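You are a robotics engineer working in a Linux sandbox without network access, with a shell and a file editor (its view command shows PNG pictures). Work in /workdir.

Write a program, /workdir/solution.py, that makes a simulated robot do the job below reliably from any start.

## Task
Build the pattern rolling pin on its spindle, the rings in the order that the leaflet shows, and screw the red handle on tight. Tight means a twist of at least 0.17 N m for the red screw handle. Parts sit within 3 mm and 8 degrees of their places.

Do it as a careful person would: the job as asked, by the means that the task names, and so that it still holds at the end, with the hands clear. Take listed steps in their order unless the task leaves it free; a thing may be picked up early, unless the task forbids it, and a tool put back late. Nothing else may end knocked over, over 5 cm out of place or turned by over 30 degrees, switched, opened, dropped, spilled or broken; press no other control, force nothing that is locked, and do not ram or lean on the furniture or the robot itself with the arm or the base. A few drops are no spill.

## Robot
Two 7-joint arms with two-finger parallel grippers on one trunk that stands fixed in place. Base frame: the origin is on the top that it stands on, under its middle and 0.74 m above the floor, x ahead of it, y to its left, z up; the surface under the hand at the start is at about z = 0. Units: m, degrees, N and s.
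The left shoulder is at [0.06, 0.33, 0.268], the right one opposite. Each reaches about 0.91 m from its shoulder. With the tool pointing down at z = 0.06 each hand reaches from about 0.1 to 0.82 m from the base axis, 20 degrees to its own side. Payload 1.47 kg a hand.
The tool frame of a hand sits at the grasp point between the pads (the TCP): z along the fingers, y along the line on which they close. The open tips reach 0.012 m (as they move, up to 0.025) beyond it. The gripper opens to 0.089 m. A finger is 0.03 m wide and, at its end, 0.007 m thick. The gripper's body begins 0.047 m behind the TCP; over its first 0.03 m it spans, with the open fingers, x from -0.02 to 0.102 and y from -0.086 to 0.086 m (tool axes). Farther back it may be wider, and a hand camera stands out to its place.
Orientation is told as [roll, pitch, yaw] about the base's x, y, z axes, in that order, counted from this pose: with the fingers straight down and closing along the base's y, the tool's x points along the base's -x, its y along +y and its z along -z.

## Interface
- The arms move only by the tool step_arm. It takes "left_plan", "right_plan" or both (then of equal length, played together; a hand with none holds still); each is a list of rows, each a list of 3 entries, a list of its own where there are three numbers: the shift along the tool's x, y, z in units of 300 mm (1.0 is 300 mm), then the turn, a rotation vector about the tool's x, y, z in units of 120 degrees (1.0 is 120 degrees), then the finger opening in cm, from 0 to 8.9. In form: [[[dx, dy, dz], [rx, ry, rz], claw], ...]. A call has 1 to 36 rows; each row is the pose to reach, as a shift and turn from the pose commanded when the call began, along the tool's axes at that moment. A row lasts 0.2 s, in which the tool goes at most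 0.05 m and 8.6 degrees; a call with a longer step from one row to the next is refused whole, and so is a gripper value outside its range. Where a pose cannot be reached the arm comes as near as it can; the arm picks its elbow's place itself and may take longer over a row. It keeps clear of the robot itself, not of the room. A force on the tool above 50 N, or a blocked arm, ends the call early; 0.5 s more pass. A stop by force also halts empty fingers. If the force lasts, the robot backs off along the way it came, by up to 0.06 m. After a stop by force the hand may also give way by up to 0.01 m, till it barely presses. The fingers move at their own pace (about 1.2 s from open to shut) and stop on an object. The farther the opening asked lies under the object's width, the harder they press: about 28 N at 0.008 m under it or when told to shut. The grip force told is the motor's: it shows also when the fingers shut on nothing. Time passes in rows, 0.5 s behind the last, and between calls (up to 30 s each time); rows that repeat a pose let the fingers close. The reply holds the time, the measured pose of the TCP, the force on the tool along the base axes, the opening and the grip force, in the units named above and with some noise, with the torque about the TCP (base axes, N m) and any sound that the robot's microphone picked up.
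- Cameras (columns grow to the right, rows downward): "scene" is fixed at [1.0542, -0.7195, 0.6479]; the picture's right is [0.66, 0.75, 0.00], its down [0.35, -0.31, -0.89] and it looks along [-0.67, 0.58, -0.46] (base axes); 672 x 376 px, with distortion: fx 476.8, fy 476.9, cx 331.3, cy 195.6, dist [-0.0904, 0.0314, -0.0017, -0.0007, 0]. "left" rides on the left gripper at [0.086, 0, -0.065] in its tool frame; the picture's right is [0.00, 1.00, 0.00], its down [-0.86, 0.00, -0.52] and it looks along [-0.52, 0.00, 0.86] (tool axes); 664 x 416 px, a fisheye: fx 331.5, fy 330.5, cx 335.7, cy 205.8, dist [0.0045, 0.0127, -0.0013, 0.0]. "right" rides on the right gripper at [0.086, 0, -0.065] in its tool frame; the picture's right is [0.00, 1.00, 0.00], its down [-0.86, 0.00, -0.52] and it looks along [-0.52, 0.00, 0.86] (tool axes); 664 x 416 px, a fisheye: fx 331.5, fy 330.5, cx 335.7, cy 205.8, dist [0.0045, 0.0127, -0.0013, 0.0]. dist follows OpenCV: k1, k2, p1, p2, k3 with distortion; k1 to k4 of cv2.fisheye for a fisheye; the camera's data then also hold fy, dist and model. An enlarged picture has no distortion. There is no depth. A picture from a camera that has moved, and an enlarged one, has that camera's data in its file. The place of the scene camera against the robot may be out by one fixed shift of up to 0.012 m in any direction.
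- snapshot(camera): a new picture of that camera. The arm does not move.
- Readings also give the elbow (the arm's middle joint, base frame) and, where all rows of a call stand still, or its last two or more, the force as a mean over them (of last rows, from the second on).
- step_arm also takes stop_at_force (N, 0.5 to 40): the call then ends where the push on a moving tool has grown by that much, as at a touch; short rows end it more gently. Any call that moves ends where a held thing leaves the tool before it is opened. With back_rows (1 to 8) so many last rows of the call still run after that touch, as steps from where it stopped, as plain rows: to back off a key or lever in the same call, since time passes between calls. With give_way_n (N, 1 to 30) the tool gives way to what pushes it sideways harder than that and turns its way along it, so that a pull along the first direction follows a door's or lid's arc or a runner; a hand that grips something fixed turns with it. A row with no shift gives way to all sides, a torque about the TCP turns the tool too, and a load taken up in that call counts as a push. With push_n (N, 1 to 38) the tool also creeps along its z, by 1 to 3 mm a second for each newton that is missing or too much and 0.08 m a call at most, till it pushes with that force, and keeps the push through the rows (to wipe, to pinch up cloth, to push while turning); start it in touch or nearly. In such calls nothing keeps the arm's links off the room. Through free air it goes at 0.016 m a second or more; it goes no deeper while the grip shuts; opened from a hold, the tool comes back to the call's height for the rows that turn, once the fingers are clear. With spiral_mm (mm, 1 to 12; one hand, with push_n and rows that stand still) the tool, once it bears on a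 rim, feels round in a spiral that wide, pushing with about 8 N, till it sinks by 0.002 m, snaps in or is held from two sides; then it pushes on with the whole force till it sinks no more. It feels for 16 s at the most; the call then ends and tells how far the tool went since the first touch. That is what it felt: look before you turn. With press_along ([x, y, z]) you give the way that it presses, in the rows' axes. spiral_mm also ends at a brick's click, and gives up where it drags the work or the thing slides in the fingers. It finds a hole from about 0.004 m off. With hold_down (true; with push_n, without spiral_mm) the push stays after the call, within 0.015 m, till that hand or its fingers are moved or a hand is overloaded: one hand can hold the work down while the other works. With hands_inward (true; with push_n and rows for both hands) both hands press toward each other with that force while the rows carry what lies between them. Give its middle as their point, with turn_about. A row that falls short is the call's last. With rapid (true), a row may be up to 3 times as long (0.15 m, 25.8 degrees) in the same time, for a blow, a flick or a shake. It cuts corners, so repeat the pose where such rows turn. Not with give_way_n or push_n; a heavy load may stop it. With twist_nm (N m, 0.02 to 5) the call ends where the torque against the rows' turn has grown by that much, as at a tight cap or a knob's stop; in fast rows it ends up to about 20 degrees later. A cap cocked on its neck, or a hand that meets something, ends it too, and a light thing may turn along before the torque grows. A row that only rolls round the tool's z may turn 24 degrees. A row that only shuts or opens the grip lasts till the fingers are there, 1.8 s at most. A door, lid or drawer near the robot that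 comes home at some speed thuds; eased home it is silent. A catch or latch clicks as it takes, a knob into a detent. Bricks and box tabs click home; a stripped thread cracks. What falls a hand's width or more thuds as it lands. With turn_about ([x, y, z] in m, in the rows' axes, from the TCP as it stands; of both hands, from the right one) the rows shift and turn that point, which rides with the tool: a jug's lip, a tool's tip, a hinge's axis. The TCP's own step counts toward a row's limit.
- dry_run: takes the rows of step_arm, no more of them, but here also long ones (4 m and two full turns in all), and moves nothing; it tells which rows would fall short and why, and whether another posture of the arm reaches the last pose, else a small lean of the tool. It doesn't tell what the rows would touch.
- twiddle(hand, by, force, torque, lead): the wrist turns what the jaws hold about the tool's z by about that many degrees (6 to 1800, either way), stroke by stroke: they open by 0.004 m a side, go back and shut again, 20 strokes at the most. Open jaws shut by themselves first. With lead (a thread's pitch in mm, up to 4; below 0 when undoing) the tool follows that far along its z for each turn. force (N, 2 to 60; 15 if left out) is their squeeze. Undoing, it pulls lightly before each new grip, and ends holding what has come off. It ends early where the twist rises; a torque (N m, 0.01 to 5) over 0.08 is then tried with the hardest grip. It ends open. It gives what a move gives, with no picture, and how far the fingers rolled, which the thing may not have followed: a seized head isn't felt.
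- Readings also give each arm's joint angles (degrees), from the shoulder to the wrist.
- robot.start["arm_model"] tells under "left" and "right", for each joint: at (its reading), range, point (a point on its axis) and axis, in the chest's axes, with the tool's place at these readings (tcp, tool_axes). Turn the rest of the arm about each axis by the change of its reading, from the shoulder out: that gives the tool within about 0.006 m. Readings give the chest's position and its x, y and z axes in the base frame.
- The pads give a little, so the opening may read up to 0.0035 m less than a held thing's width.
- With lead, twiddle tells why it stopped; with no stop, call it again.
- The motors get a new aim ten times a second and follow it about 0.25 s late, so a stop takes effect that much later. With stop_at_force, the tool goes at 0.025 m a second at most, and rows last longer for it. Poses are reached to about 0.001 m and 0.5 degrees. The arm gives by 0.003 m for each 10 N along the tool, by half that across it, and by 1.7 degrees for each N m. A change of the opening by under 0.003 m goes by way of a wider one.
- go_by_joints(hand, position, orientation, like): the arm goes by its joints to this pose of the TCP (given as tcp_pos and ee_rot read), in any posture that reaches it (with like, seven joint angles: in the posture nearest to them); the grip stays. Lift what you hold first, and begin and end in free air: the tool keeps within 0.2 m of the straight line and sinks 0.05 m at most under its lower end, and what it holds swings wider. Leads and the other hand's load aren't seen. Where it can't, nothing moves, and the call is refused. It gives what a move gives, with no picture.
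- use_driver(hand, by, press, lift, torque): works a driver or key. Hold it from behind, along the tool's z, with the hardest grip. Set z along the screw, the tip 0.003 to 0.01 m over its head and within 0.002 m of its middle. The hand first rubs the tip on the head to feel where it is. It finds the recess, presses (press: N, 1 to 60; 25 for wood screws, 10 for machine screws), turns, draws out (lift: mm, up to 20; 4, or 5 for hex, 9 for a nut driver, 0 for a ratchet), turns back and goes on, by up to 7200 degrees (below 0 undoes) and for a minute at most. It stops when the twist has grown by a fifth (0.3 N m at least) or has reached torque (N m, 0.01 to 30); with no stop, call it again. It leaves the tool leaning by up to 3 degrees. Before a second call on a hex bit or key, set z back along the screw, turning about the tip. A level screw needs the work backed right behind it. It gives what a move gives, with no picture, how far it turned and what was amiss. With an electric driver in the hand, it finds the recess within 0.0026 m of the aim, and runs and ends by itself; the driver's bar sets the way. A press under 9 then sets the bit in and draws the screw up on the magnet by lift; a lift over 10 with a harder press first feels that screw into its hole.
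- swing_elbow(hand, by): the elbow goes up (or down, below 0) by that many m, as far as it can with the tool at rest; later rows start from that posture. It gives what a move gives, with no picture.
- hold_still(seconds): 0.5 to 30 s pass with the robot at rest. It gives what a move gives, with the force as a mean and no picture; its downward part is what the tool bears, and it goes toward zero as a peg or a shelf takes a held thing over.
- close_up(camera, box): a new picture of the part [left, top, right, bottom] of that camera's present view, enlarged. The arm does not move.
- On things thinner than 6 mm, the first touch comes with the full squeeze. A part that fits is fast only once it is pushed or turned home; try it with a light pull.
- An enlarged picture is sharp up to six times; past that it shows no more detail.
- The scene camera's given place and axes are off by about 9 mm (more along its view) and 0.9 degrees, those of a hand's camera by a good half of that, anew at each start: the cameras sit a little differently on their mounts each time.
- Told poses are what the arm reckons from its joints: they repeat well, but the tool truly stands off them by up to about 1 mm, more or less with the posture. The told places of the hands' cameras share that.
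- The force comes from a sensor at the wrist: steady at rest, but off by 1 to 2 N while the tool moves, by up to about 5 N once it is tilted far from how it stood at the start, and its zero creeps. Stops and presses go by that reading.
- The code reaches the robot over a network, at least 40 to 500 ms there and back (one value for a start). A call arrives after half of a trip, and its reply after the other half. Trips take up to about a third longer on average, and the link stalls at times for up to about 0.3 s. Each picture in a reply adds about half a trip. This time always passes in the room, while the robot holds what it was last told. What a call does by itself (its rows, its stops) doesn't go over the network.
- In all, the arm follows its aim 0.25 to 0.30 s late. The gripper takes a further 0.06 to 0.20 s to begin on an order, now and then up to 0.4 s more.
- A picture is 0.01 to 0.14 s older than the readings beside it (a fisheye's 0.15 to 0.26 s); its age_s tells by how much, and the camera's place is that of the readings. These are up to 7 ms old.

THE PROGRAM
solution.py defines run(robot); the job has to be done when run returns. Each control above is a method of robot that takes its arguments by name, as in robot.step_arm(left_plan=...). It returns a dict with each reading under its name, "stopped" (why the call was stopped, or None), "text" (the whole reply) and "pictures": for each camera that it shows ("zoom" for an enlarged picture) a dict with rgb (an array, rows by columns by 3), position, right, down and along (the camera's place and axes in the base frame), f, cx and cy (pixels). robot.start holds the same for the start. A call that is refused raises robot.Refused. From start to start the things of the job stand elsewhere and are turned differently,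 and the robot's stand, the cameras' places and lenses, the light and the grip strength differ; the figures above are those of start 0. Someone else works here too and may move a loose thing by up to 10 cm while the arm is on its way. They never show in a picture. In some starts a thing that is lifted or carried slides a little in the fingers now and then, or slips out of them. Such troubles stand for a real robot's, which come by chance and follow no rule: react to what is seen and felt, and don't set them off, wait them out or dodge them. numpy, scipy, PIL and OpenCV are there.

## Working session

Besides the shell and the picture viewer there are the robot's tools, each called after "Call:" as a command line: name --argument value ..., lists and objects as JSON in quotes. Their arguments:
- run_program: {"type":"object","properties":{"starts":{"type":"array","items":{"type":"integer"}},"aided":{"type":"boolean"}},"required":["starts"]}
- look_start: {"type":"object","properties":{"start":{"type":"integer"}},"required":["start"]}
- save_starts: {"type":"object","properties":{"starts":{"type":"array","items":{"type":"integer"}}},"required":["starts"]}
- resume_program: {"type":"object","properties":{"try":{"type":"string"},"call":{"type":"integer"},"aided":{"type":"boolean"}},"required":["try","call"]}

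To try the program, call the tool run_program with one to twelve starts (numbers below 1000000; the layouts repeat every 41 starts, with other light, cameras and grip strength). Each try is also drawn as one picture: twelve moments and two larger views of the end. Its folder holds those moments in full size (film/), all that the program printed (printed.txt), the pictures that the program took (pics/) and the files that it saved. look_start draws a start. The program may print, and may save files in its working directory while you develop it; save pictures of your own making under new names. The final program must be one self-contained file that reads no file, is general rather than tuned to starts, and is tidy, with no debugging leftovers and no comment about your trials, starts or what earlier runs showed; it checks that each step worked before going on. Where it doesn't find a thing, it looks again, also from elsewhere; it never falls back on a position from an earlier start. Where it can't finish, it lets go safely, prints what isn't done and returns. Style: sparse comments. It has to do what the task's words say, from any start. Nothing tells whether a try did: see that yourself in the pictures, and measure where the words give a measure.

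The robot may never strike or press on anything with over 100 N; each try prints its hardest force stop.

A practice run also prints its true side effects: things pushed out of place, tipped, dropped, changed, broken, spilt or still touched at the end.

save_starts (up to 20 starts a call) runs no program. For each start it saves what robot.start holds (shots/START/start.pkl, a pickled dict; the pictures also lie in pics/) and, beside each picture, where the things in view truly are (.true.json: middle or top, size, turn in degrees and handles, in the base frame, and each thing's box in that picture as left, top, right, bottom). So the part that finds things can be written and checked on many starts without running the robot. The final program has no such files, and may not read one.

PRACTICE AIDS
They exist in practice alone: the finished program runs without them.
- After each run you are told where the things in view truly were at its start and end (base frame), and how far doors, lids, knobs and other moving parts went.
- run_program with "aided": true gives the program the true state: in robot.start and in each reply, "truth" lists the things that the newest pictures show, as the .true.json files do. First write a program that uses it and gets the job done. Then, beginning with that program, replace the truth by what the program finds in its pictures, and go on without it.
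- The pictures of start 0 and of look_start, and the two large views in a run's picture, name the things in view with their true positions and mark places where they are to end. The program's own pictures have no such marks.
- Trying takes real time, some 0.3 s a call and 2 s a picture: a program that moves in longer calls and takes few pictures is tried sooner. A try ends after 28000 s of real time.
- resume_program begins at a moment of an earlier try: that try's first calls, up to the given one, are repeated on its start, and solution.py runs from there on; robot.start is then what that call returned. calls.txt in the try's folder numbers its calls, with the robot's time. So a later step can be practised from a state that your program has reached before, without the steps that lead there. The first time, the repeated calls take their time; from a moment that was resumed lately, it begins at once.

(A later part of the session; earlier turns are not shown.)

Call:
run_program --starts '[4111,4155,4199,4245,4287,4329,4372,4414,4457,4501,4546,4588]' --aided false

```text
start 4111: the program ran to its end; ended at 623 s after 308 calls; force stops 0; side effects: none; picture: runs/033_start4111/film.png
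truly, at the start (base frame, m): green leaf ring middle [0.387, 0.14, 0.009], turned 100.0 degrees; white spacer middle [0.499, -0.199, 0.005], turned -37.0 degrees; yellow dot ring middle [0.386, -0.097, 0.009], turned 12.0 degrees; white spacer middle [0.634, -0.06, 0.005], turned 143.0 degrees; red diamond ring middle [0.677, 0.154, 0.009], turned -125.0 degrees; white spacer middle [0.193, -0.094, 0.005], turned -130.0 degrees; blue stripe ring middle [0.27, -0.247, 0.009], turned 67.0 degrees; white spacer middle [0.539, -0.272, 0.005], turned 147.0 degrees; brown cross ring middle [0.47, 0.139, 0.009], turned -74.0 degrees; wooden end disc middle [0.833, -0.014, 0.005], turned 168.0 degrees; red screw handle middle [0.731, -0.026, 0.028], turned -110.0 degrees; square spindle middle [0.5, -0.07, 0.123], turned 0.0 degrees
truly, at the end (base frame, m): green leaf ring middle [0.5, -0.07, 0.086], turned 90.0 degrees; yellow dot ring middle [0.5, -0.07, 0.114], turned 0.0 degrees; red diamond ring middle [0.5, -0.07, 0.142], turned 178.0 degrees; blue stripe ring middle [0.5, -0.07, 0.17], turned 91.0 degrees; brown cross ring middle [0.5, -0.07, 0.198], turned -91.0 degrees; wooden end disc middle [0.5, -0.069, 0.212], turned 178.0 degrees; red screw handle middle [0.5, -0.07, 0.244], turned -122.0 degrees
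The leaflet's order: green, spacer, yellow, spacer, red, spacer, blue, spacer, brown, disc, handle
The rolling pin is built and its handle is tight.

start 4155: the program ran to its end; ended at 599 s after 297 calls; force stops 0; side effects: none; picture: runs/033_start4155/film.png
truly, at the start (base frame, m): green leaf ring middle [0.253, -0.074, 0.009], turned -60.0 degrees; white spacer middle [0.468, 0.107, 0.005], turned 85.0 degrees; yellow dot ring middle [0.571, -0.169, 0.009], turned 40.0 degrees; white spacer middle [0.557, 0.027, 0.005], turned -176.0 degrees; red diamond ring middle [0.598, -0.28, 0.009], turned -65.0 degrees; white spacer middle [0.568, 0.086, 0.005], turned -91.0 degrees; blue stripe ring middle [0.349, 0.098, 0.009], turned -58.0 degrees; white spacer middle [0.638, 0.124, 0.005], turned 168.0 degrees; brown cross ring middle [0.36, -0.055, 0.009], turned 42.0 degrees; wooden end disc middle [0.473, -0.209, 0.005], turned 147.0 degrees; red screw handle middle [0.737, 0.002, 0.028], turned -1.0 degrees; square spindle middle [0.5, -0.07, 0.123], turned 0.0 degrees; pin leaflet middle [0.681, 0.282, 0.133], turned -1.0 degrees
truly, at the end (base frame, m): green leaf ring middle [0.5, -0.07, 0.086], turned -90.0 degrees; yellow dot ring middle [0.5, -0.07, 0.114], turned 90.0 degrees; red diamond ring middle [0.5, -0.07, 0.142], turned 0.0 degrees; blue stripe ring middle [0.5, -0.07, 0.17], turned -91.0 degrees; white spacer middle [0.5, -0.07, 0.184], turned -179.0 degrees; brown cross ring middle [0.5, -0.07, 0.198], turned 0.0 degrees; wooden end disc middle [0.5, -0.07, 0.212], turned 180.0 degrees; red screw handle middle [0.5, -0.07, 0.244], turned 62.0 degrees
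The leaflet's order: green, spacer, yellow, spacer, red, spacer, blue, spacer, brown, disc, handle
The rolling pin is built and its handle is tight.

start 4199: the program ran to its end; ended at 620 s after 279 calls; force stops 0; side effects: none; picture: runs/033_start4199/film.png
truly, at the start (base frame, m): green leaf ring middle [0.32, -0.237, 0.009], turned -78.0 degrees; white spacer middle [0.211, -0.274, 0.005], turned -23.0 degrees; yellow dot ring middle [0.457, -0.194, 0.009], turned -43.0 degrees; white spacer middle [0.509, 0.141, 0.005], turned 7.0 degrees; red diamond ring middle [0.289, -0.147, 0.009], turned -66.0 degrees; white spacer middle [0.105, -0.158, 0.005], turned 174.0 degrees; blue stripe ring middle [0.252, 0.01, 0.009], turned -103.0 degrees; white spacer middle [0.377, 0.055, 0.005], turned -55.0 degrees; brown cross ring middle [0.37, 0.168, 0.009], turned -137.0 degrees; wooden end disc middle [0.573, -0.071, 0.005], turned 6.0 degrees; red screw handle middle [0.581, -0.147, 0.028], turned 30.0 degrees; square spindle middle [0.4, -0.07, 0.123], turned 0.0 degrees
truly, at the end (base frame, m): green leaf ring middle [0.4, -0.071, 0.086], turned -1.0 degrees; white spacer middle [0.4, -0.07, 0.156], turned 90.0 degrees; yellow dot ring middle [0.4, -0.071, 0.114], turned 0.0 degrees; white spacer middle [0.4, -0.07, 0.128], turned -1.0 degrees; red diamond ring middle [0.4, -0.07, 0.142], turned 0.0 degrees; white spacer middle [0.4, -0.07, 0.184], turned 0.0 degrees; blue stripe ring middle [0.4, -0.07, 0.17], turned -90.0 degrees; white spacer middle [0.4, -0.071, 0.1], turned -90.0 degrees; brown cross ring middle [0.4, -0.071, 0.198], turned 180.0 degrees; wooden end disc middle [0.4, -0.07, 0.212], turned 91.0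 degrees; red screw handle middle [0.4, -0.071, 0.244], turned 55.0 degrees
The leaflet's order: green, spacer, yellow, spacer, red, spacer, blue, spacer, brown, disc, handle
The rolling pin is built and its handle is tight.

start 4245: the program ran to its end; ended at 578 s after 286 calls; force stops 0; side effects: none; picture: runs/033_start4245/film.png
truly, at the start (base frame, m): green leaf ring middle [0.31, 0.138, 0.009], turned -27.0 degrees; white spacer middle [0.261, -0.183, 0.005], turned 175.0 degrees; yellow dot ring middle [0.275, -0.065, 0.009], turned 171.0 degrees; white spacer middle [0.486, -0.291, 0.005], turned -130.0 degrees; red diamond ring middle [0.501, -0.15, 0.009], turned -147.0 degrees; white spacer middle [0.138, -0.026, 0.005], turned -86.0 degrees; blue stripe ring middle [0.381, -0.149, 0.009], turned 79.0 degrees; white spacer middle [0.416, 0.069, 0.005], turned -18.0 degrees; brown cross ring middle [0.534, 0.098, 0.009], turned -116.0 degrees; wooden end disc middle [0.213, 0.092, 0.005], turned 147.0 degrees; red screw handle middle [0.645, -0.087, 0.028], turned 171.0 degrees; square spindle middle [0.4, -0.07, 0.123], turned 0.0 degrees; pin leaflet middle [0.675, 0.302, 0.133], turned 14.0 degrees
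truly, at the end (base frame, m): green leaf ring middle [0.4, -0.07, 0.086], turned -94.0 degrees; white spacer middle [0.4, -0.07, 0.156], turned 179.0 degrees; yellow dot ring middle [0.4, -0.07, 0.114], turned 178.0 degrees; white spacer middle [0.4, -0.07, 0.1], turned -90.0 degrees; red diamond ring middle [0.4, -0.07, 0.142], turned -91.0 degrees; white spacer middle [0.4, -0.07, 0.128], turned -92.0 degrees; blue stripe ring middle [0.4, -0.07, 0.17], turned 89.0 degrees; white spacer middle [0.4, -0.07, 0.184], turned -3.0 degrees; brown cross ring middle [0.4, -0.07, 0.198], turned -91.0 degrees; wooden end disc middle [0.4, -0.07, 0.212], turned 89.0 degrees; red screw handle middle [0.4, -0.07, 0.244], turned 148.0 degrees
The leaflet's order: green, spacer, yellow, spacer, red, spacer, blue, spacer, brown, disc, handle
Making room: it slipped out of the fingers.
The rolling pin is built and its handle is tight.

start 4287: the program ran to its end; ended at 551 s after 286 calls; force stops 0; side effects: none; picture: runs/033_start4287/film.png
truly, at the start (base frame, m): green leaf ring middle [0.457, 0.225, 0.009], turned 40.0 degrees; white spacer middle [0.442, 0.086, 0.005], turned 144.0 degrees; yellow dot ring middle [0.326, -0.06, 0.009], turned -172.0 degrees; white spacer middle [0.292, -0.18, 0.005], turned 25.0 degrees; red diamond ring middle [0.228, 0.173, 0.009], turned -5.0 degrees; white spacer middle [0.242, -0.111, 0.005], turned -3.0 degrees; blue stripe ring middle [0.151, -0.051, 0.009], turned 128.0 degrees; white spacer middle [0.171, -0.242, 0.005], turned -163.0 degrees; brown cross ring middle [0.347, 0.039, 0.009], turned -124.0 degrees; wooden end disc middle [0.357, -0.268, 0.005], turned 121.0 degrees; red screw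 handle middle [0.237, -0.27, 0.028], turned -13.0 degrees; pin leaflet middle [0.566, -0.281, 0.133], turned -95.0 degrees; square spindle middle [0.23, 0.05, 0.123], turned -90.0 degrees
truly, at the end (base frame, m): green leaf ring middle [0.23, 0.05, 0.086], turned 89.0 degrees; white spacer middle [0.23, 0.05, 0.156], turned 179.0 degrees; yellow dot ring middle [0.23, 0.05, 0.114], turned 179.0 degrees; white spacer middle [0.23, 0.05, 0.128], turned 87.0 degrees; red diamond ring middle [0.23, 0.05, 0.142], turned 1.0 degrees; white spacer middle [0.23, 0.05, 0.1], turned -1.0 degrees; blue stripe ring middle [0.23, 0.05, 0.17], turned 89.0 degrees; white spacer middle [0.23, 0.05, 0.184], turned -1.0 degrees; brown cross ring middle [0.23, 0.05, 0.198], turned -91.0 degrees; wooden end disc middle [0.23, 0.05, 0.212], turned 180.0 degrees; red screw handle middle [0.23, 0.05, 0.244], turned 149.0 degrees
The leaflet's order: green, spacer, yellow, spacer, red, spacer, blue, spacer, brown, disc, handle
The green part: it is no longer where it was.
The rolling pin is built and its handle is tight.

start 4329: the program ran to its end; ended at 604 s after 311 calls; force stops 0; side effects: none; picture: runs/033_start4329/film.png
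truly, at the start (base frame, m): green leaf ring middle [0.072, 0.169, 0.009], turned 98.0 degrees; white spacer middle [0.193, 0.189, 0.005], turned 75.0 degrees; yellow dot ring middle [0.175, -0.252, 0.009], turned -172.0 degrees; white spacer middle [0.275, -0.096, 0.005], turned 90.0 degrees; red diamond ring middle [0.132, 0.057, 0.009], turned -37.0 degrees; white spacer middle [0.173, 0.379, 0.005], turned -139.0 degrees; blue stripe ring middle [0.291, 0.177, 0.009], turned 43.0 degrees; white spacer middle [0.387, -0.095, 0.005], turned -157.0 degrees; brown cross ring middle [0.324, -0.182, 0.009], turned -48.0 degrees; wooden end disc middle [0.324, 0.055, 0.005], turned -147.0 degrees; red screw handle middle [0.119, -0.092, 0.028], turned -28.0 degrees; square spindle middle [0.23, 0.05, 0.123], turned -90.0 degrees; pin leaflet middle [0.593, -0.226, 0.133], turned -89.0 degrees
truly, at the end (base frame, m): green leaf ring middle [0.23, 0.051, 0.086], turned 89.0 degrees; white spacer middle [0.23, 0.05, 0.156], turned 88.0 degrees; yellow dot ring middle [0.23, 0.05, 0.114], turned 3.0 degrees; white spacer middle [0.23, 0.05, 0.1], turned 93.0 degrees; red diamond ring middle [0.23, 0.05, 0.142], turned -91.0 degrees; white spacer middle [0.23, 0.051, 0.184], turned 179.0 degrees; blue stripe ring middle [0.23, 0.05, 0.17], turned -3.0 degrees; white spacer middle [0.23, 0.05, 0.128], turned -91.0 degrees; brown cross ring middle [0.23, 0.05, 0.198], turned -3.0 degrees; wooden end disc middle [0.23, 0.051, 0.212], turned 177.0 degrees; red screw handle middle [0.23, 0.05, 0.244], turned -23.0 degrees
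The leaflet's order: green, spacer, yellow, spacer, red, spacer, blue, spacer, brown, disc, handle
The rolling pin is built and its handle is tight.

start 4372: the program ran to its end; ended at 691 s after 288 calls; force stops 0; side effects: none; picture: runs/033_start4372/film.png
truly, at the start (base frame, m): green leaf ring middle [0.539, -0.207, 0.009], turned -96.0 degrees; white spacer middle [0.305, -0.27, 0.005], turned 150.0 degrees; yellow dot ring middle [0.351, 0.141, 0.009], turned -158.0 degrees; white spacer middle [0.754, -0.102, 0.005], turned 111.0 degrees; red diamond ring middle [0.703, 0.035, 0.009], turned -124.0 degrees; white spacer middle [0.176, 0.014, 0.005], turned -173.0 degrees; blue stripe ring middle [0.415, -0.158, 0.009], turned 29.0 degrees; white spacer middle [0.486, 0.065, 0.005], turned 58.0 degrees; brown cross ring middle [0.358, 0.053, 0.009], turned 90.0 degrees; wooden end disc middle [0.493, 0.162, 0.005], turned -130.0 degrees; red screw handle middle [0.592, -0.015, 0.028], turned 77.0 degrees; square spindle middle [0.5, -0.07, 0.123], turned 0.0 degrees; pin leaflet middle [0.668, 0.338, 0.133], turned 6.0 degrees
truly, at the end (base frame, m): green leaf ring middle [0.5, -0.07, 0.086], turned -94.0 degrees; white spacer middle [0.501, -0.07, 0.128], turned 180.0 degrees; yellow dot ring middle [0.5, -0.07, 0.114], turned -179.0 degrees; white spacer middle [0.5, -0.07, 0.184], turned 178.0 degrees; red diamond ring middle [0.5, -0.07, 0.142], turned -90.0 degrees; white spacer middle [0.501, -0.07, 0.1], turned -179.0 degrees; blue stripe ring middle [0.501, -0.07, 0.17], turned 1.0 degrees; white spacer middle [0.501, -0.07, 0.156], turned 89.0 degrees; brown cross ring middle [0.501, -0.07, 0.198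], turned 89.0 degrees; wooden end disc middle [0.501, -0.07, 0.212], turned 178.0 degrees; red screw handle middle [0.5, -0.07, 0.244], turned 50.0 degrees
The leaflet's order: green, spacer, yellow, spacer, red, spacer, blue, spacer, brown, disc, handle
The green part: the fingers did not get it.
The rolling pin is built and its handle is tight.

start 4414: the program ran to its end; ended at 614 s after 289 calls; force stops 0; side effects: none; picture: runs/033_start4414/film.png
truly, at the start (base frame, m): green leaf ring middle [0.239, 0.162, 0.009], turned 28.0 degrees; white spacer middle [0.413, -0.272, 0.005], turned -111.0 degrees; yellow dot ring middle [0.664, -0.03, 0.009], turned 109.0 degrees; white spacer middle [0.603, -0.127, 0.005], turned 131.0 degrees; red diamond ring middle [0.436, -0.195, 0.009], turned -172.0 degrees; white spacer middle [0.148, -0.178, 0.005], turned 75.0 degrees; blue stripe ring middle [0.235, 0.012, 0.009], turned -113.0 degrees; white spacer middle [0.489, -0.02, 0.005], turned 56.0 degrees; brown cross ring middle [0.399, 0.134, 0.009], turned 132.0 degrees; wooden end disc middle [0.303, -0.159, 0.005], turned 118.0 degrees; red screw handle middle [0.392, 0.026, 0.028], turned -73.0 degrees; square spindle middle [0.4, -0.07, 0.123], turned 0.0 degrees; pin leaflet middle [0.553, 0.356, 0.133], turned 0.0 degrees
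truly, at the end (base frame, m): green leaf ring middle [0.4, -0.07, 0.086], turned -1.0 degrees; white spacer middle [0.4, -0.07, 0.1], turned -89.0 degrees; yellow dot ring middle [0.4, -0.07, 0.114], turned 91.0 degrees; white spacer middle [0.4, -0.071, 0.128], turned -180.0 degrees; red diamond ring middle [0.4, -0.07, 0.142], turned -180.0 degrees; white spacer middle [0.4, -0.07, 0.184], turned 180.0 degrees; blue stripe ring middle [0.4, -0.07, 0.17], turned 178.0 degrees; white spacer middle [0.4, -0.07, 0.156], turned 0.0 degrees; brown cross ring middle [0.4, -0.07, 0.198], turned 89.0 degrees; wooden end disc middle [0.4, -0.07, 0.212], turned 88.0 degrees; red screw handle middle [0.4, -0.07, 0.244], turned -130.0 degrees
The leaflet's order: green, spacer, yellow, spacer, red, spacer, blue, spacer, brown, disc, handle
The handle: there is no room for the fingers.
The rolling pin is built and its handle is tight.

start 4457: the program ran to its end; ended at 575 s after 257 calls; force stops 0; side effects: none; picture: runs/033_start4457/film.png
truly, at the start (base frame, m): green leaf ring middle [0.268, -0.052, 0.009], turned -77.0 degrees; white spacer middle [0.245, 0.128, 0.005], turned -29.0 degrees; yellow dot ring middle [0.439, -0.209, 0.009], turned -111.0 degrees; white spacer middle [0.373, 0.025, 0.005], turned -117.0 degrees; red diamond ring middle [0.666, -0.067, 0.009], turned 12.0 degrees; white spacer middle [0.383, 0.135, 0.005], turned 22.0 degrees; blue stripe ring middle [0.512, 0.1, 0.009], turned -92.0 degrees; white spacer middle [0.608, 0.132, 0.005], turned -33.0 degrees; brown cross ring middle [0.22, -0.171, 0.009], turned -107.0 degrees; wooden end disc middle [0.52, -0.24, 0.005], turned 103.0 degrees; red screw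 handle middle [0.552, -0.114, 0.028], turned -3.0 degrees; square spindle middle [0.4, -0.07, 0.123], turned 0.0 degrees; pin leaflet middle [0.516, 0.317, 0.133], turned -9.0 degrees
truly, at the end (base frame, m): green leaf ring middle [0.4, -0.071, 0.086], turned -91.0 degrees; white spacer middle [0.4, -0.07, 0.1], turned -94.0 degrees; yellow dot ring middle [0.4, -0.07, 0.114], turned -94.0 degrees; white spacer middle [0.4, -0.07, 0.156], turned -90.0 degrees; red diamond ring middle [0.4, -0.07, 0.142], turned 0.0 degrees; white spacer middle [0.4, -0.07, 0.128], turned 0.0 degrees; blue stripe ring middle [0.4, -0.07, 0.17], turned -91.0 degrees; white spacer middle [0.4, -0.07, 0.184], turned -1.0 degrees; brown cross ring middle [0.4, -0.07, 0.198], turned -91.0 degrees; wooden end disc middle [0.4, -0.07, 0.212], turned 89.0 degrees; red screw handle middle [0.4, -0.07, 0.244], turned -28.0 degrees
The leaflet's order: green, spacer, yellow, spacer, red, spacer, blue, spacer, brown, disc, handle
The rolling pin is built and its handle is tight.

start 4501: the program ran to its end; ended at 536 s after 263 calls; force stops 0; side effects: none; picture: runs/033_start4501/film.png
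truly, at the start (base frame, m): green leaf ring middle [0.158, -0.007, 0.009], turned -91.0 degrees; white spacer middle [0.281, 0.007, 0.005], turned 85.0 degrees; yellow dot ring middle [0.397, -0.224, 0.009], turned -82.0 degrees; white spacer middle [0.731, 0.015, 0.005], turned 140.0 degrees; red diamond ring middle [0.503, -0.261, 0.009], turned 70.0 degrees; white spacer middle [0.331, 0.177, 0.005], turned 103.0 degrees; blue stripe ring middle [0.271, -0.103, 0.009], turned 124.0 degrees; white spacer middle [0.584, 0.049, 0.005], turned -112.0 degrees; brown cross ring middle [0.194, 0.1, 0.009], turned -18.0 degrees; wooden end disc middle [0.435, 0.045, 0.005], turned -38.0 degrees; red screw handle middle [0.698, -0.197, 0.028], turned -128.0 degrees; square spindle middle [0.4, -0.07, 0.123], turned 0.0 degrees; pin leaflet middle [0.606, 0.31, 0.133], turned 8.0 degrees
truly, at the end (base frame, m): green leaf ring middle [0.4, -0.07, 0.086], turned -91.0 degrees; white spacer middle [0.399, -0.071, 0.1], turned 90.0 degrees; yellow dot ring middle [0.4, -0.07, 0.114], turned -91.0 degrees; white spacer middle [0.4, -0.07, 0.184], turned 89.0 degrees; red diamond ring middle [0.4, -0.071, 0.142], turned 90.0 degrees; white spacer middle [0.4, -0.07, 0.128], turned 88.0 degrees; blue stripe ring middle [0.4, -0.071, 0.17], turned 90.0 degrees; white spacer middle [0.4, -0.071, 0.156], turned -90.0 degrees; brown cross ring middle [0.4, -0.071, 0.198], turned -91.0 degrees; wooden end disc middle [0.4, -0.071, 0.212], turned -1.0 degrees; red screw handle middle [0.4, -0.07, 0.244], turned -131.0 degrees
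The leaflet's order: green, spacer, yellow, spacer, red, spacer, blue, spacer, brown, disc, handle
The rolling pin is built and its handle is tight.

start 4546: the program ran to its end; ended at 113 s after 81 calls; force stops 0; side effects: none; picture: runs/033_start4546/film.png
truly, at the start (base frame, m): green leaf ring middle [0.34, 0.146, 0.009], turned 5.0 degrees; white spacer middle [0.194, -0.127, 0.005], turned -38.0 degrees; yellow dot ring middle [0.59, -0.207, 0.009], turned -90.0 degrees; white spacer middle [0.663, 0.128, 0.005], turned -140.0 degrees; red diamond ring middle [0.359, -0.173, 0.009], turned 23.0 degrees; white spacer middle [0.242, -0.033, 0.005], turned 80.0 degrees; blue stripe ring middle [0.244, 0.111, 0.009], turned -125.0 degrees; white spacer middle [0.699, -0.107, 0.005], turned 10.0 degrees; brown cross ring middle [0.459, 0.036, 0.009], turned 167.0 degrees; wooden end disc middle [0.646, -0.025, 0.005], turned -87.0 degrees; red screw handle middle [0.394, 0.027, 0.028], turned 153.0 degrees; square spindle middle [0.4, -0.07, 0.123], turned 0.0 degrees; pin leaflet middle [0.557, 0.331, 0.133], turned -7.0 degrees
truly, at the end (base frame, m): green leaf ring middle [0.4, -0.07, 0.086], turned -1.0 degrees; white spacer middle [0.194, -0.127, 0.005], turned -38.0 degrees; yellow dot ring middle [0.59, -0.207, 0.009], turned -90.0 degrees; white spacer middle [0.663, 0.128, 0.005], turned -140.0 degrees; red diamond ring middle [0.359, -0.173, 0.009], turned 23.0 degrees; white spacer middle [0.242, -0.033, 0.005], turned 80.0 degrees; blue stripe ring middle [0.244, 0.111, 0.009], turned -125.0 degrees; white spacer middle [0.699, -0.107, 0.005], turned 10.0 degrees; brown cross ring middle [0.459, 0.036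, 0.009], turned 167.0 degrees; wooden end disc middle [0.646, -0.025, 0.005], turned -87.0 degrees; red screw handle middle [0.394, 0.027, 0.028], turned 153.0 degrees; pin leaflet middle [0.557, 0.331, 0.133], turned -7.0 degrees
The leaflet's order: green, spacer, yellow, spacer, red, spacer, blue, spacer, brown, disc, handle
The green part: it is caught on the spindle, out of the fingers' reach.
The green part: it is caught on the spindle, out of the fingers' reach.
The green part: it is caught on the spindle, out of the fingers' reach.
The green part: it is caught on the spindle, out of the fingers' reach.
The green part: it is caught on the spindle, out of the fingers' reach.
The green part: it is caught on the spindle, out of the fingers' reach.
The green part: it is caught on the spindle, out of the fingers' reach.
The green part: it is caught on the spindle, out of the fingers' reach.
The green part: it is caught on the spindle, out of the fingers' reach.
The green part: it is caught on the spindle, out of the fingers' reach.
The green part: it is caught on the spindle, out of the fingers' reach.
The green part: it is caught on the spindle, out of the fingers' reach.
The green part: it is caught on the spindle, out of the fingers' reach.
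Not done: the green part could not be fitted. Not fitted: green, yellow, red, blue, brown, spacer, spacer, spacer, spacer, disc, handle.

start 4588: the program ran to its end; ended at 563 s after 285 calls; force stops 0; side effects: none; picture: runs/033_start4588/film.png
truly, at the start (base frame, m): green leaf ring middle [0.259, -0.272, 0.009], turned 78.0 degrees; white spacer middle [0.224, -0.096, 0.005], turned 117.0 degrees; yellow dot ring middle [0.377, -0.223, 0.009], turned 9.0 degrees; white spacer middle [0.479, -0.15, 0.005], turned 53.0 degrees; red diamond ring middle [0.309, 0.11, 0.009], turned 156.0 degrees; white spacer middle [0.174, 0.056, 0.005], turned 85.0 degrees; blue stripe ring middle [0.218, 0.148, 0.009], turned 88.0 degrees; white spacer middle [0.578, -0.064, 0.005], turned 87.0 degrees; brown cross ring middle [0.273, -0.013, 0.009], turned -138.0 degrees; wooden end disc middle [0.504, -0.06, 0.005], turned 97.0 degrees; red screw handle middle [0.445, 0.04, 0.028], turned -147.0 degrees; square spindle middle [0.4, -0.07, 0.123], turned 0.0 degrees; pin leaflet middle [0.553, 0.33, 0.133], turned -3.0 degrees
truly, at the end (base frame, m): green leaf ring middle [0.4, -0.07, 0.086], turned 89.0 degrees; white spacer middle [0.4, -0.07, 0.128], turned 90.0 degrees; yellow dot ring middle [0.4, -0.07, 0.114], turned -4.0 degrees; white spacer middle [0.401, -0.07, 0.156], turned 90.0 degrees; red diamond ring middle [0.401, -0.07, 0.142], turned 90.0 degrees; white spacer middle [0.4, -0.07, 0.1], turned 86.0 degrees; blue stripe ring middle [0.401, -0.07, 0.17], turned 90.0 degrees; white spacer middle [0.401, -0.07, 0.184], turned 89.0 degrees; brown cross ring middle [0.401, -0.07, 0.198], turned 179.0 degrees; wooden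 end disc middle [0.4, -0.07, 0.212], turned 87.0 degrees; red screw handle middle [0.4, -0.07, 0.244], turned 154.0 degrees; pin leaflet middle [0.553, 0.33, 0.133], turned -3.0 degrees
The leaflet's order: green, spacer, yellow, spacer, red, spacer, blue, spacer, brown, disc, handle
The green part: it is no longer where it was.
The red part: it slipped out of the fingers.
The rolling pin is built and its handle is tight.
```

```bash
cd /workdir && ls && wc -l src/*.py && cat mk.sh && ls runs | tail -20 && grep -n "stack\|caught" runs/033_start4546/dev.txt | head -60
```

```text
dev
lay.py
lay2.py
mk.sh
pics
runs
shots
solution.py
src
start0
  117 src/a_head.py
  199 src/b_body.py
  217 src/c_arm.py
  161 src/e_view.py
  116 src/f_scene.py
  232 src/g_parts.py
  116 src/h_hand.py
  220 src/i_job.py
  397 src/j_build.py
 1775 total
#!/bin/sh
cd /workdir
if [ "$1" = final ]; then cat src/[a-z]_*.py > solution.py; else cat src/[a-z]_*.py dev/wrap.py > solution.py; fi
python3 -c "import ast;ast.parse(open('solution.py').read())" && wc -l solution.py
032_start2216
032_start2260
032_start2302
032_start2344
032_start2387
032_start2432
032_start2476
032_start2522
033_start4111
033_start4155
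033_start4199
033_start4245
033_start4287
033_start4329
033_start4372
033_start4414
033_start4457
033_start4501
033_start4546
033_start4588
14:#53 83s stack green ('0.0810', '')
15:#55 85s stack green ('0.0805', '')
16:#57 87s stack green ('0.0812', '')
17:#59 89s stack green ('0.0805', '')
18:#61 90s stack green ('0.0805', '')
19:#63 92s stack green ('0.0805', '')
20:#65 94s stack green ('0.0805', '')
21:#67 96s stack green ('0.0805', '')
22:#69 97s stack green ('0.0805', '')
23:#71 99s stack green ('0.0805', '')
24:#73 101s stack green ('0.0805', '')
25:#75 102s stack green ('0.0805', '')
26:#77 104s stack green ('0.0805', '')
```

```bash
cd /workdir && cat src/a_head.py src/j_build.py
```

```text
"""Builds the pattern rolling pin: reads the leaflet, threads the parts on the spindle, screws the handle on."""
from collections import Counter
from contextlib import suppress
from functools import cached_property

import cv2
import numpy as np
from scipy import ndimage, optimize
from scipy.spatial.transform import Rotation

UP = np.array([0.0, 0.0, 1.0])
TOOL_DOWN = np.diag([-1.0, 1.0, -1.0])

RINGS = ("green", "yellow", "red", "blue", "brown")
KIT = Counter(RINGS + ("spacer",) * 4 + ("disc", "handle"))
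SIZES = {"spacer": (0.018, 0.010), "disc": (0.024, 0.010), "handle": (0.012, 0.055)}  # radius, height
SIZES.update({ring: (0.0275, 0.018) for ring in RINGS})
HOLE, CORE_RADIUS = 0.0128, 0.0214
PLATE, BLOCK = (0.06, 0.045, 0.0115), (0.0327, 0.0327, 0.053)  # half length, half width, top
FOOT_Z, SHOULDER_Z, TIP_Z = 0.0765, 0.2165, 0.233
THREAD_PITCH, TIGHT = 0.00125, 0.3
SHEET_WIDTH, SHEET_LENGTH, SHEET_LEAN, SHEET_DEPTH = 0.42, 0.297, np.radians(62.6), 0.193
TABLE_COLOUR = np.array([112, 149, 140], np.float32)

PALM, PAD_HALF_WIDTH, WIDE, HOVER = 0.047, 0.016, 0.089, 0.06
TOPPLING = np.radians(55)  # a ring that is let go at this slant falls flat


class Trouble(Exception):
    """A step did not work; it may be tried again."""


class Refusal(Trouble):
    """The robot would not carry out a call."""


class Stuck(Exception):
    """The job cannot be finished."""


# ---------------------------------------------------------------- geometry

def first(items):
    return items[0]


def turn(axis, angle):
    angle = np.asarray(angle, float)
    i, j = {"x": (1, 2), "y": (2, 0), "z": (0, 1)}[axis]
    R = np.zeros(angle.shape + (3, 3))
    R[..., 3 - i - j, 3 - i - j] = 1
    R[..., i, i] = R[..., j, j] = np.cos(angle)
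    R[..., j, i], R[..., i, j] = np.sin(angle), -np.sin(angle)
    return R


def tool_axes(yaw, tilt=0.0):
    """The fingers point down; a tilt above zero raises the camera's side."""
    return turn("z", yaw) @ TOOL_DOWN @ turn("y", tilt)


def norm(v):
    return np.linalg.norm(v, axis=-1)


def distances(A, B):
    square = (A * A).sum(-1)[..., None] + (B * B).sum(-1)[..., None, :] - 2 * A @ np.swapaxes(B, -1, -2)
    return np.sqrt(np.maximum(square, 0))


def unit(v):
    return v / (norm(v)[..., None] + 1e-12)


def wrap(angle, period=2 * np.pi):
    return (angle + period / 2) % period - period / 2


def at(xy, z):
    return np.array([xy[0], xy[1], z], float)


def heading(angle):
    return np.stack([np.cos(angle), np.sin(angle), np.zeros_like(angle)], -1)


def steps(first, last, step):
    """Angles in degrees from first to last, as radians."""
    return np.radians(np.arange(first, last + step / 2, step))


def grid(*axes):
    return np.stack(np.meshgrid(*axes, indexing="ij"), -1)


def spread(reach, step):
    return np.arange(-round(reach / step), round(reach / step) + 1) * step


def outside(*gaps):
    """Signed distance from a solid, given the gaps along its perpendicular directions."""
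    return np.sqrt(sum(np.maximum(g, 0) ** 2 for g in gaps)) + np.minimum(np.max(gaps, axis=0), 0)


def from_post(P, xy, radius, top):
    return outside(np.hypot(P[..., 0] - xy[0], P[..., 1] - xy[1]) - radius, P[..., 2] - top)


def from_box(P, middle, axes, half):
    return outside(*np.moveaxis(np.abs((P - middle) @ axes) - half, -1, 0))


def from_rod(P, a, b, radius):
    a, way = np.array(a), np.subtract(b, a)
    along = np.clip((P - a) @ way / (way @ way), 0, 1)
    return norm(P - a - along[..., None] * way) - radius



# ---------------------------------------------------------------- the job

def grips_for(part, tilts=(0.0,), shifts=(0.0,), step=10, crosswise=False):
    """Grips (yaw, tilt, shift) on a part; one that lies is taken by its narrow way, unless crosswise."""
    step = 180 if part.lying else 90 if part.kind == "handle" else step
    yaws = part.yaw + (part.on_edge != crosswise) * np.pi / 2 + steps(0, 360 - step, step)
    return [(yaw, tilt, shift) for tilt in tilts for shift in shifts for yaw in yaws]


def righting_grips(part):
    """Grips on a fallen handle that lean so far that it can be set down a quarter turn nearer to upright."""
    ahead, back, shift = (52, -33, 0.008) if part.lying else (60, -40, 0)
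    return [(part.yaw, np.radians(ahead), shift), (part.yaw + np.pi, np.radians(back), -shift)]


class Job(Lookout):
    def grasp(self, hand, part, plan):
        _, posture, (grip, width) = plan
        hand.failed_grips.append((part.xy, grip[1]))
        self.send(hand, posture)
        hand.move(opening=max(width, 0.06))
        self.focus, aim, yaw = part.xy, part.xy, part.yaw
        if part not in self.observe(hand)[1] and (part not in self.room.parts or not hand.blind_to(part, hand.p, hand.R)):
            self.forget(part)
            if self.sought:
                self.observe(hand)
            if part.on_edge and not any(p.kind == part.kind and norm(p.xy - aim) < 0.05 for p in self.room.parts):
                self.doubted.append(part)
            hand.shunned.append(hand.q)
            raise Trouble("it is no longer where it was")
        if part.kind == "handle" or part.on_edge:
            grip = (grip[0] + part.yaw - yaw, *grip[1:])
        if hand.room_for(part, grip, width) < -0.001 or norm(part.xy - aim) > 0.012:
            raise Trouble("there is no room for the fingers")
        p, R = grip_pose(part, *grip)
        hand.move(p + HOVER * UP, R, width)
        hand.move(p, pace=0.01, stop_at_force=6)
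        self.forget(part)
        if hand.p[2] > p[2] + 0.003:
            raise Trouble("the fingers met something")
        self.shut(hand, part)
        hand.failed_grips.pop()
        hand.move(hand.aim_p + HOVER * UP)

    @staticmethod
    def shut(hand, part):
        span = part.span(hand.yaw)
        hand.move(opening=span - 0.012, rest=1)
        if not -0.005 < hand.width - span < 0.004 + 0.004 * part.lying:
            raise Trouble("the fingers did not get it")
        if part.on_edge and part.axes[:, 2] @ hand.R[:, 2] > 0:  # either face may go down
            part.yaw += np.pi
        hand.hold = Hold(part.kind, (part.middle, part.axes), (hand.p, hand.R))

    def forget(self, part):
        self.room.parts = [p for p in self.room.parts if p is not part]

    def let_go(self, hand):
        hand.hold = None
        hand.move(opening=hand.width + 0.018, rest=1)

    def withdraw(self, hand):
        """Raises a hand clear of the table and the spindle."""
        spindle = self.room.spindle
        on_spindle = spindle and norm(hand.p[:2] - spindle.xy) < 0.03
        z = max(TIP_Z, spindle.level) + (0.09 if hand.hold else 0.05) if on_spindle else 0.085
        if hand.p[2] < z - 0.005:
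            hand.move(at(hand.aim_p, z))

    def bare_spots(self, hand):
        room, spots = self.room, []
        bare = GROUND[ndimage.binary_erosion(ndimage.binary_closing(self.table, iterations=4), iterations=7)][::3]
        free = np.minimum(room.gap(bare + 0.005 * UP), 0.08)
        cost = norm(bare - at(room.spindle.xy, 0)) + 0.5 * norm(bare - at(hand.p, 0)) - 8 * free
        for spot in bare[free > 0.04][cost[free > 0.04].argsort()]:
            if len(spots) < 40 and all(norm(spot - other) > 0.05 for other in spots):
                spots.append(spot)
        return spots

    def plan_set_down(self, hand):
        """The (cost, posture above it, part) for a spot where the builder can take it up again; upright, if the grip allows."""
        hold, spots = hand.hold, self.bare_spots(hand)
        for pitch in (0.0, np.pi / 2 if hold.kind == "handle" else TOPPLING):
            for spot in spots:
                parts = [Part(hold.kind, spot, yaw, pitch) for yaw in steps(0, 340, 20)]
                options = [(0, descent(*hold.tool_pose(part.middle, part.axes)), part) for part in parts]
                options = [option for option in options if option[1][0][1][2, 2] < -0.4]
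                fallen = pitch == np.pi / 2
                if fallen:
                    options = [option for option in options if self.builder.plan_grip(option[2], righting_grips(option[2]))]
                found = hand.choose(options, 18, width=hand.width + 0.018, skip=(hand.other,))
                upright = found and Part(hold.kind, spot, found[2].yaw)
                if found and (fallen or self.builder.plan_grip(upright, grips_for(upright, step=45))):
                    return found
        raise Trouble("there is no free spot for it")

    def set_down(self, hand):
        _, posture, part = self.plan_set_down(hand)
        self.send(hand, posture)
        self.focus = part.xy
        hand.move(hand.aim_p - (HOVER + 0.006) * UP, pace=0.01, stop_at_force=4)
        self.let_go(hand)
        if part.on_edge:
            hand.move(hand.aim_p - 0.035 * hand.R[:, 2], pace=0.008)
            part = Part(part.kind, part.middle - 0.5 * part.radius * heading(part.yaw))
        self.room.parts.append(part)
        hand.move(hand.aim_p + HOVER * UP)

    def find_hole(self, part):
        """Looks at an end of the lying handle; gives the part with its axis pointing away from the threaded end."""
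        options = []
        for swerve in steps(-40, 40, 20):
            for yaw in part.yaw + swerve + steps(0, 180, 180):
                options += [(abs(swerve) + abs(tilt) + 4 * z, [(at(part.middle - 0.7 * z * heading(yaw), z), tool_axes(yaw, tilt))], None)
                            for tilt in steps(-20, 20, 20) for z in (0.09, 0.14, 0.2)]
        options = [option for option in options if not self.builder.blind_to(part, *option[1][0])]
        hand = next((h for h in (self.builder, self.builder.other) if h.choose(options, 1, skip=(h.other,))), self.builder)
        self.go_to_best(hand, options)
        hand.move(opening=WIDE)
        part = next((p for p in self.observe(hand)[1] if p.lying), None)
        if part is None:
            self.room.parts = [p for p in self.room.parts if not p.lying]
            raise Trouble("it does not lie where it seemed to")
        view = hand.close_up(part.middle + circle(0.05, 8)[0])
        side = np.sign((view.eye - part.middle) @ part.axes[:, 2])
        part.yaw += np.pi * (end_is_holed(view, part, side) == (side > 0))
        return part

    def shift(self, part):
        """Moves a part to a better spot, or rights it, with whichever hand and lean can get at it."""
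        stages = [(grips_for(part, steps(0, 30, 15)), 0.009), (grips_for(part, np.radians([-20, -10, 40, 50])), 0.009),
                  (grips_for(part, steps(-30, 50, 10), (-0.007, 0, 0.007), 5), 0.005)]
        if part.pitch and not part.on_edge:
            stages.insert(0, (righting_grips(part), 0.009))
        if part.lying:
            stages.append((grips_for(part, steps(-30, 50, 10), spread(0.012, 0.006), crosswise=True), 0.006))
        for grips, play in stages:
            plans = [(hand.plan_grip(part, grips, play), hand) for hand in self.hands]
            plans = [(plan[0] + (hand is not self.builder), hand, plan) for plan, hand in plans if plan]
            if plans:
                _, hand, plan = min(plans, key=first)
                self.grasp(hand, part, plan)
                self.set_down(hand)
                return True
        return False

    def make_room(self, order):
        """Moves the parts that the growing stack would shut in before their turn comes."""
        spindle = self.room.spindle
        levels = dict(zip(order, FOOT_Z + np.cumsum([0] + [SIZES[kind][1] for kind in order])))
        for part in [p for p in self.room.parts if norm(p.xy - spindle.xy) < 0.15]:
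            spindle.level = levels[part.kind]
            shut_in = not self.builder.plan_grip(part, grips_for(part))
            spindle.level = FOOT_Z
            try:
                if shut_in and part in self.room.parts:
                    self.free_hands()
                    self.shift(part)
            except Trouble as trouble:
                print(f"Making room: {trouble}.")

    def pick(self, kind):
        """Gets a part of that kind into the builder's hand, with the fingers straight down."""
        room, hand = self.room, self.builder
        for _ in range(6):
            parts = self.find(kind)
            plans = [(hand.plan_grip(part, grips_for(part)), part) for part in parts if part.pitch == 0]
            plans = [(plan[0], part, plan) for plan, part in plans if plan]
            if plans:
                return self.grasp(hand, *min(plans, key=first)[1:])
            parts = [self.find_hole(part) if part.lying and not part.on_edge else part for part in parts]
            neighbours = [p for p in room.parts if p.kind != kind and norm(p.xy - parts[0].xy) < 0.11]
            if not any(map(self.shift, parts + sorted(neighbours, key=lambda p: norm(p.xy - parts[0].xy)))):
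                self.doubted += parts
        raise Trouble("it cannot be brought to a place where it can be taken")

    def on_axis(self, bottom, yaw, offset=(0, 0)):
        """The tool's pose that has the held part in line with the spindle, with its lower face at a height."""
        hold = self.builder.hold
        return hold.tool_pose(at(self.room.spindle.xy + offset, bottom + SIZES[hold.kind][1] / 2), turn("z", yaw))

    def bottom(self):
        hand = self.builder
        return hand.hold.part_pose(hand.p, hand.R)[0][2] - SIZES[hand.hold.kind][1] / 2

    def check_hold(self):
        hand = self.builder
        kind, (middle, axes) = hand.hold.kind, hand.hold.part_pose(hand.p, hand.R)
        view = hand.close_up(middle + grid(*[[-0.032, 0.032]] * 3).reshape(-1, 3))
        pose = measure_held(view, kind, middle, axes, hand.R[:, 1])
        if pose is None:
            raise Trouble("it does not sit in the fingers as it should")
        hand.hold = Hold(kind, pose, (hand.p, hand.R))
        if hand.hold.axes[2, 2] > -np.cos(0.3):
            raise Trouble("it has tipped in the fingers")

    def offer(self):
        """Brings the held part over the tip, its hole in line with the shaft; gives its yaw."""
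        spindle = self.room.spindle
        options = [(0, [self.on_axis(z, yaw) for z in (0.262, 0.215, max(spindle.level, 0.17))], yaw)
                   for yaw in spindle.yaw + steps(0, 270, 90)]
        self.focus = spindle.xy
        return self.go_to_best(self.builder, options, width=self.builder.width + 0.018, touch=(spindle,))

    def lower_on_tip(self, yaw, depth, force):
        """Lowers the held part until it touches or is at a depth; where it meets the tip, it tries beside that."""
        hand = self.builder
        for offset in [(0, 0), *circle(0.0015, 5)[0][:, :2], *circle(0.003, 7)[0][:, :2]]:
            self.check_hold()
            hand.move(*self.on_axis(TIP_Z + 0.018, yaw, offset))
            for push, pace in ((force, 0.008), (1.7 * force, 0.002)):
                hand.move(*self.on_axis(depth(), yaw, offset), pace=pace, stop_at_force=push)
                if self.bottom() < TIP_Z - 0.005:
                    return
            hand.move(*self.on_axis(TIP_Z + 0.018, yaw, offset))
        raise Trouble("its hole does not find the tip")

    def thread(self):
        hand, spindle = self.builder, self.room.spindle

        def depth():
            below_tcp = hand.p[2] - self.bottom()
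            return max(spindle.level - 0.003, TIP_Z + 0.004 - PALM - below_tcp)

        yaw = self.offer()
        self.lower_on_tip(yaw, depth, 6)
        for twist in np.radians([0, 7, -7, 14, -14, 25, -25, 38, -38]):
            if self.bottom() < max(spindle.level + 0.0035, depth() + 0.004):
                self.let_go(hand)
                return self.withdraw(hand)
            hand.move(*self.on_axis(SHOULDER_Z + 0.004, yaw + twist))
            hand.move(*self.on_axis(depth(), yaw + twist), pace=0.008, stop_at_force=6)
        raise Trouble("it does not go on to the square shaft")

    def look_at_stack(self, kind, seat):
        """The part of that kind on top of the stack, or None if three looks do not show it; and the view of it."""
        hand, spindle = self.builder, self.room.spindle
        shaft = np.concatenate([at(spindle.xy, z) + circle(0.04, 8)[0] for z in (seat, TIP_Z + SIZES[kind][1])])
        spans = [(seat - 0.002, seat + 0.002), (seat, TIP_Z)][kind == "handle":]
        for again in range(3):
            if again or norm(hand.p[:2] - spindle.xy) > 0.02:
                self.go_to_best(hand, [(0, [(at(spindle.xy, 0.33), tool_axes(hand.yaw + yaw))], None) for yaw in steps(50, 310, 20)])
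            view = hand.close_up(shaft)
            part = next(filter(None, (measure_on_spindle(view, kind, spindle, *span) for span in spans)), None)
            if part:
                break
        return part, view

    def take_on_spindle(self, part):
        hand = self.builder
        p, R = grip_pose(part, part.yaw + (np.pi / 2) * round(wrap(hand.yaw - part.yaw) / (np.pi / 2)), 0.0, 0.0)
        hand.move(at(p, hand.aim_p[2]), R, 2 * part.radius + 0.018)
        if p[2] < TIP_Z + 0.004 - PALM or not hand.move(p, pace=0.01, stop_at_force=6):
            raise Trouble("it is caught on the spindle, out of the fingers' reach")
        self.shut(hand, part)

    def fit(self, kind):
        """Gets a ring, a spacer or the disc down on to the stack."""
        hand, spindle, offered, threaded = self.builder, self.room.spindle, False, False
        for attempt in range(14):
            if attempt == 4:
                self.sought = kind
            try:
                self.free_hands()
                part, view = self.look_at_stack(kind, spindle.level) if offered else (None, None)
                if part and part.floor < spindle.level + 0.004:
                    self.survey.add(hand.camera, view, spindle, view.onto(part.middle, spindle.level + part.height / 2))
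                    self.survey.adjust()
                    spindle.level += part.height
                    return
                if part:
                    self.take_on_spindle(part)
                    threaded = False
                    self.withdraw(hand)
                elif threaded:
                    raise Trouble("it cannot be made out on the stack")
                else:
                    offered = False
                    self.pick(kind)
                    offered = True
                self.thread()
                threaded = True
            except Trouble as trouble:
                print(f"The {kind} part: {trouble}.")
        raise Stuck(f"the {kind} part could not be fitted")

    def spin(self, by):
        """Turns the handle on its thread; gives the degrees that it went and whether the twist rose."""
        hand = self.builder
        hand.hold = None
        reply = hand.call("twiddle", hand=hand.name, by=by, lead=np.sign(by) * THREAD_PITCH * 1000, force=20, torque=TIGHT)
        hand.opening = hand.width
        return abs(reply.get("fingers rolled", 0)), bool(reply["stopped"])

    def screw(self):
        """Screws the handle home; where it binds before that, it is turned back and started anew."""
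        hand, turns = self.builder, (self.bottom() - SHOULDER_Z) / THREAD_PITCH
        for _ in range(3):
            rolled, risen = 0, False
            while not risen and rolled < 360 * (turns + 3):
                went, risen = self.spin(1080)
                rolled += max(went, 90)
            if not risen or rolled > 360 * (turns - 2.5):
                break
            self.spin(-min(rolled + 180, 1800))
        tight = risen and self.test_twist()
        self.let_go(hand)
        self.withdraw(hand)
        return tight

    def test_twist(self):
        """Whether the handle holds against a twist; the spindle is then eased back to the middle of its play."""
        hand = self.builder
        hand.move(at(self.room.spindle.xy, hand.p[2]), tool_axes(hand.yaw), rest=1)
        idle = hand.torque[2]
        hand.move(opening=0.005, rest=1)
        for _ in range(14):
            if hand.torque[2] - idle > 0.8 * TIGHT:
                hand.move(R=hand.aim_R @ turn("z", -np.radians(4.5)))
                return True
            hand.move(R=hand.aim_R @ turn("z", np.radians(1)), rest=1)
        return False

    def fasten(self):
        """Screws the handle on; once it has been turned it is never pulled, as the spindle would come with it."""
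        spindle, offered, tight = self.room.spindle, False, False
        stacked = spindle.level
        for _ in range(12):
            try:
                self.free_hands()
                part = self.look_at_stack("handle", SHOULDER_Z)[0] if offered else None
                if part and tight and part.floor < SHOULDER_Z + 0.003:
                    return
                if part:
                    self.take_on_spindle(part)
                else:
                    offered, spindle.level = False, stacked
                    self.pick("handle")
                    offered = True
                    self.lower_on_tip(self.offer(), lambda: SHOULDER_Z - 0.004, 4)
                spindle.level = TIP_Z + 0.047
                tight = self.screw()
            except Trouble as trouble:
                print(f"The handle: {trouble}.")
        raise Stuck("the handle could not be screwed on tight")

    def free_hands(self):
        for hand in self.hands:
            if not hand.parked:
                if not hand.hold and hand.opening < hand.width + 0.002 and hand.width < 0.05:
                    self.focus = hand.p[:2]
                    self.let_go(hand)
                self.withdraw(hand)
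            if hand.hold:
                self.set_down(hand)

    def stand_clear(self):
        """Leaves the hands empty and away from the work; what cannot be set down elsewhere is lowered where it is."""
        for _ in range(3):
            try:
                self.free_hands()
                if self.room.spindle:
                    self.builder.park(at(self.room.spindle.xy, 0) + np.linspace(0, 0.3, 7)[:, None] * UP, [self.room.spindle.xy])
                return
            except Trouble as trouble:
                print(f"Standing clear: {trouble}.")
        for hand in self.hands:
            with suppress(Trouble):
                if hand.hold:
                    hand.move(at(hand.p, 0), pace=0.02, stop_at_force=4)
                    self.let_go(hand)
                    hand.move(hand.aim_p + HOVER * UP)

    def build(self):
        self.get_bearings()
        self.survey_spindle()
        if not self.search(lambda: not KIT - Counter(p.kind for p in self.room.parts), self.room.spindle.xy, 0.35):
            print("Some parts have not been seen yet.")
        order = self.read_order()
        print("The leaflet's order:", ", ".join(order))
        self.make_room(order)
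        for kind in order:
            self.fasten() if kind == "handle" else self.fit(kind)
            self.needed[kind] -= 1
            self.sought, self.doubted, self.vain_searches = None, [], 0


def run(robot):
    job = Job(robot)
    try:
        job.build()
        print("The rolling pin is built and its handle is tight.")
    except Exception as reason:
        print(f"Not done: {reason}. Not fitted: {', '.join(job.needed.elements())}.")
    job.stand_clear()
```

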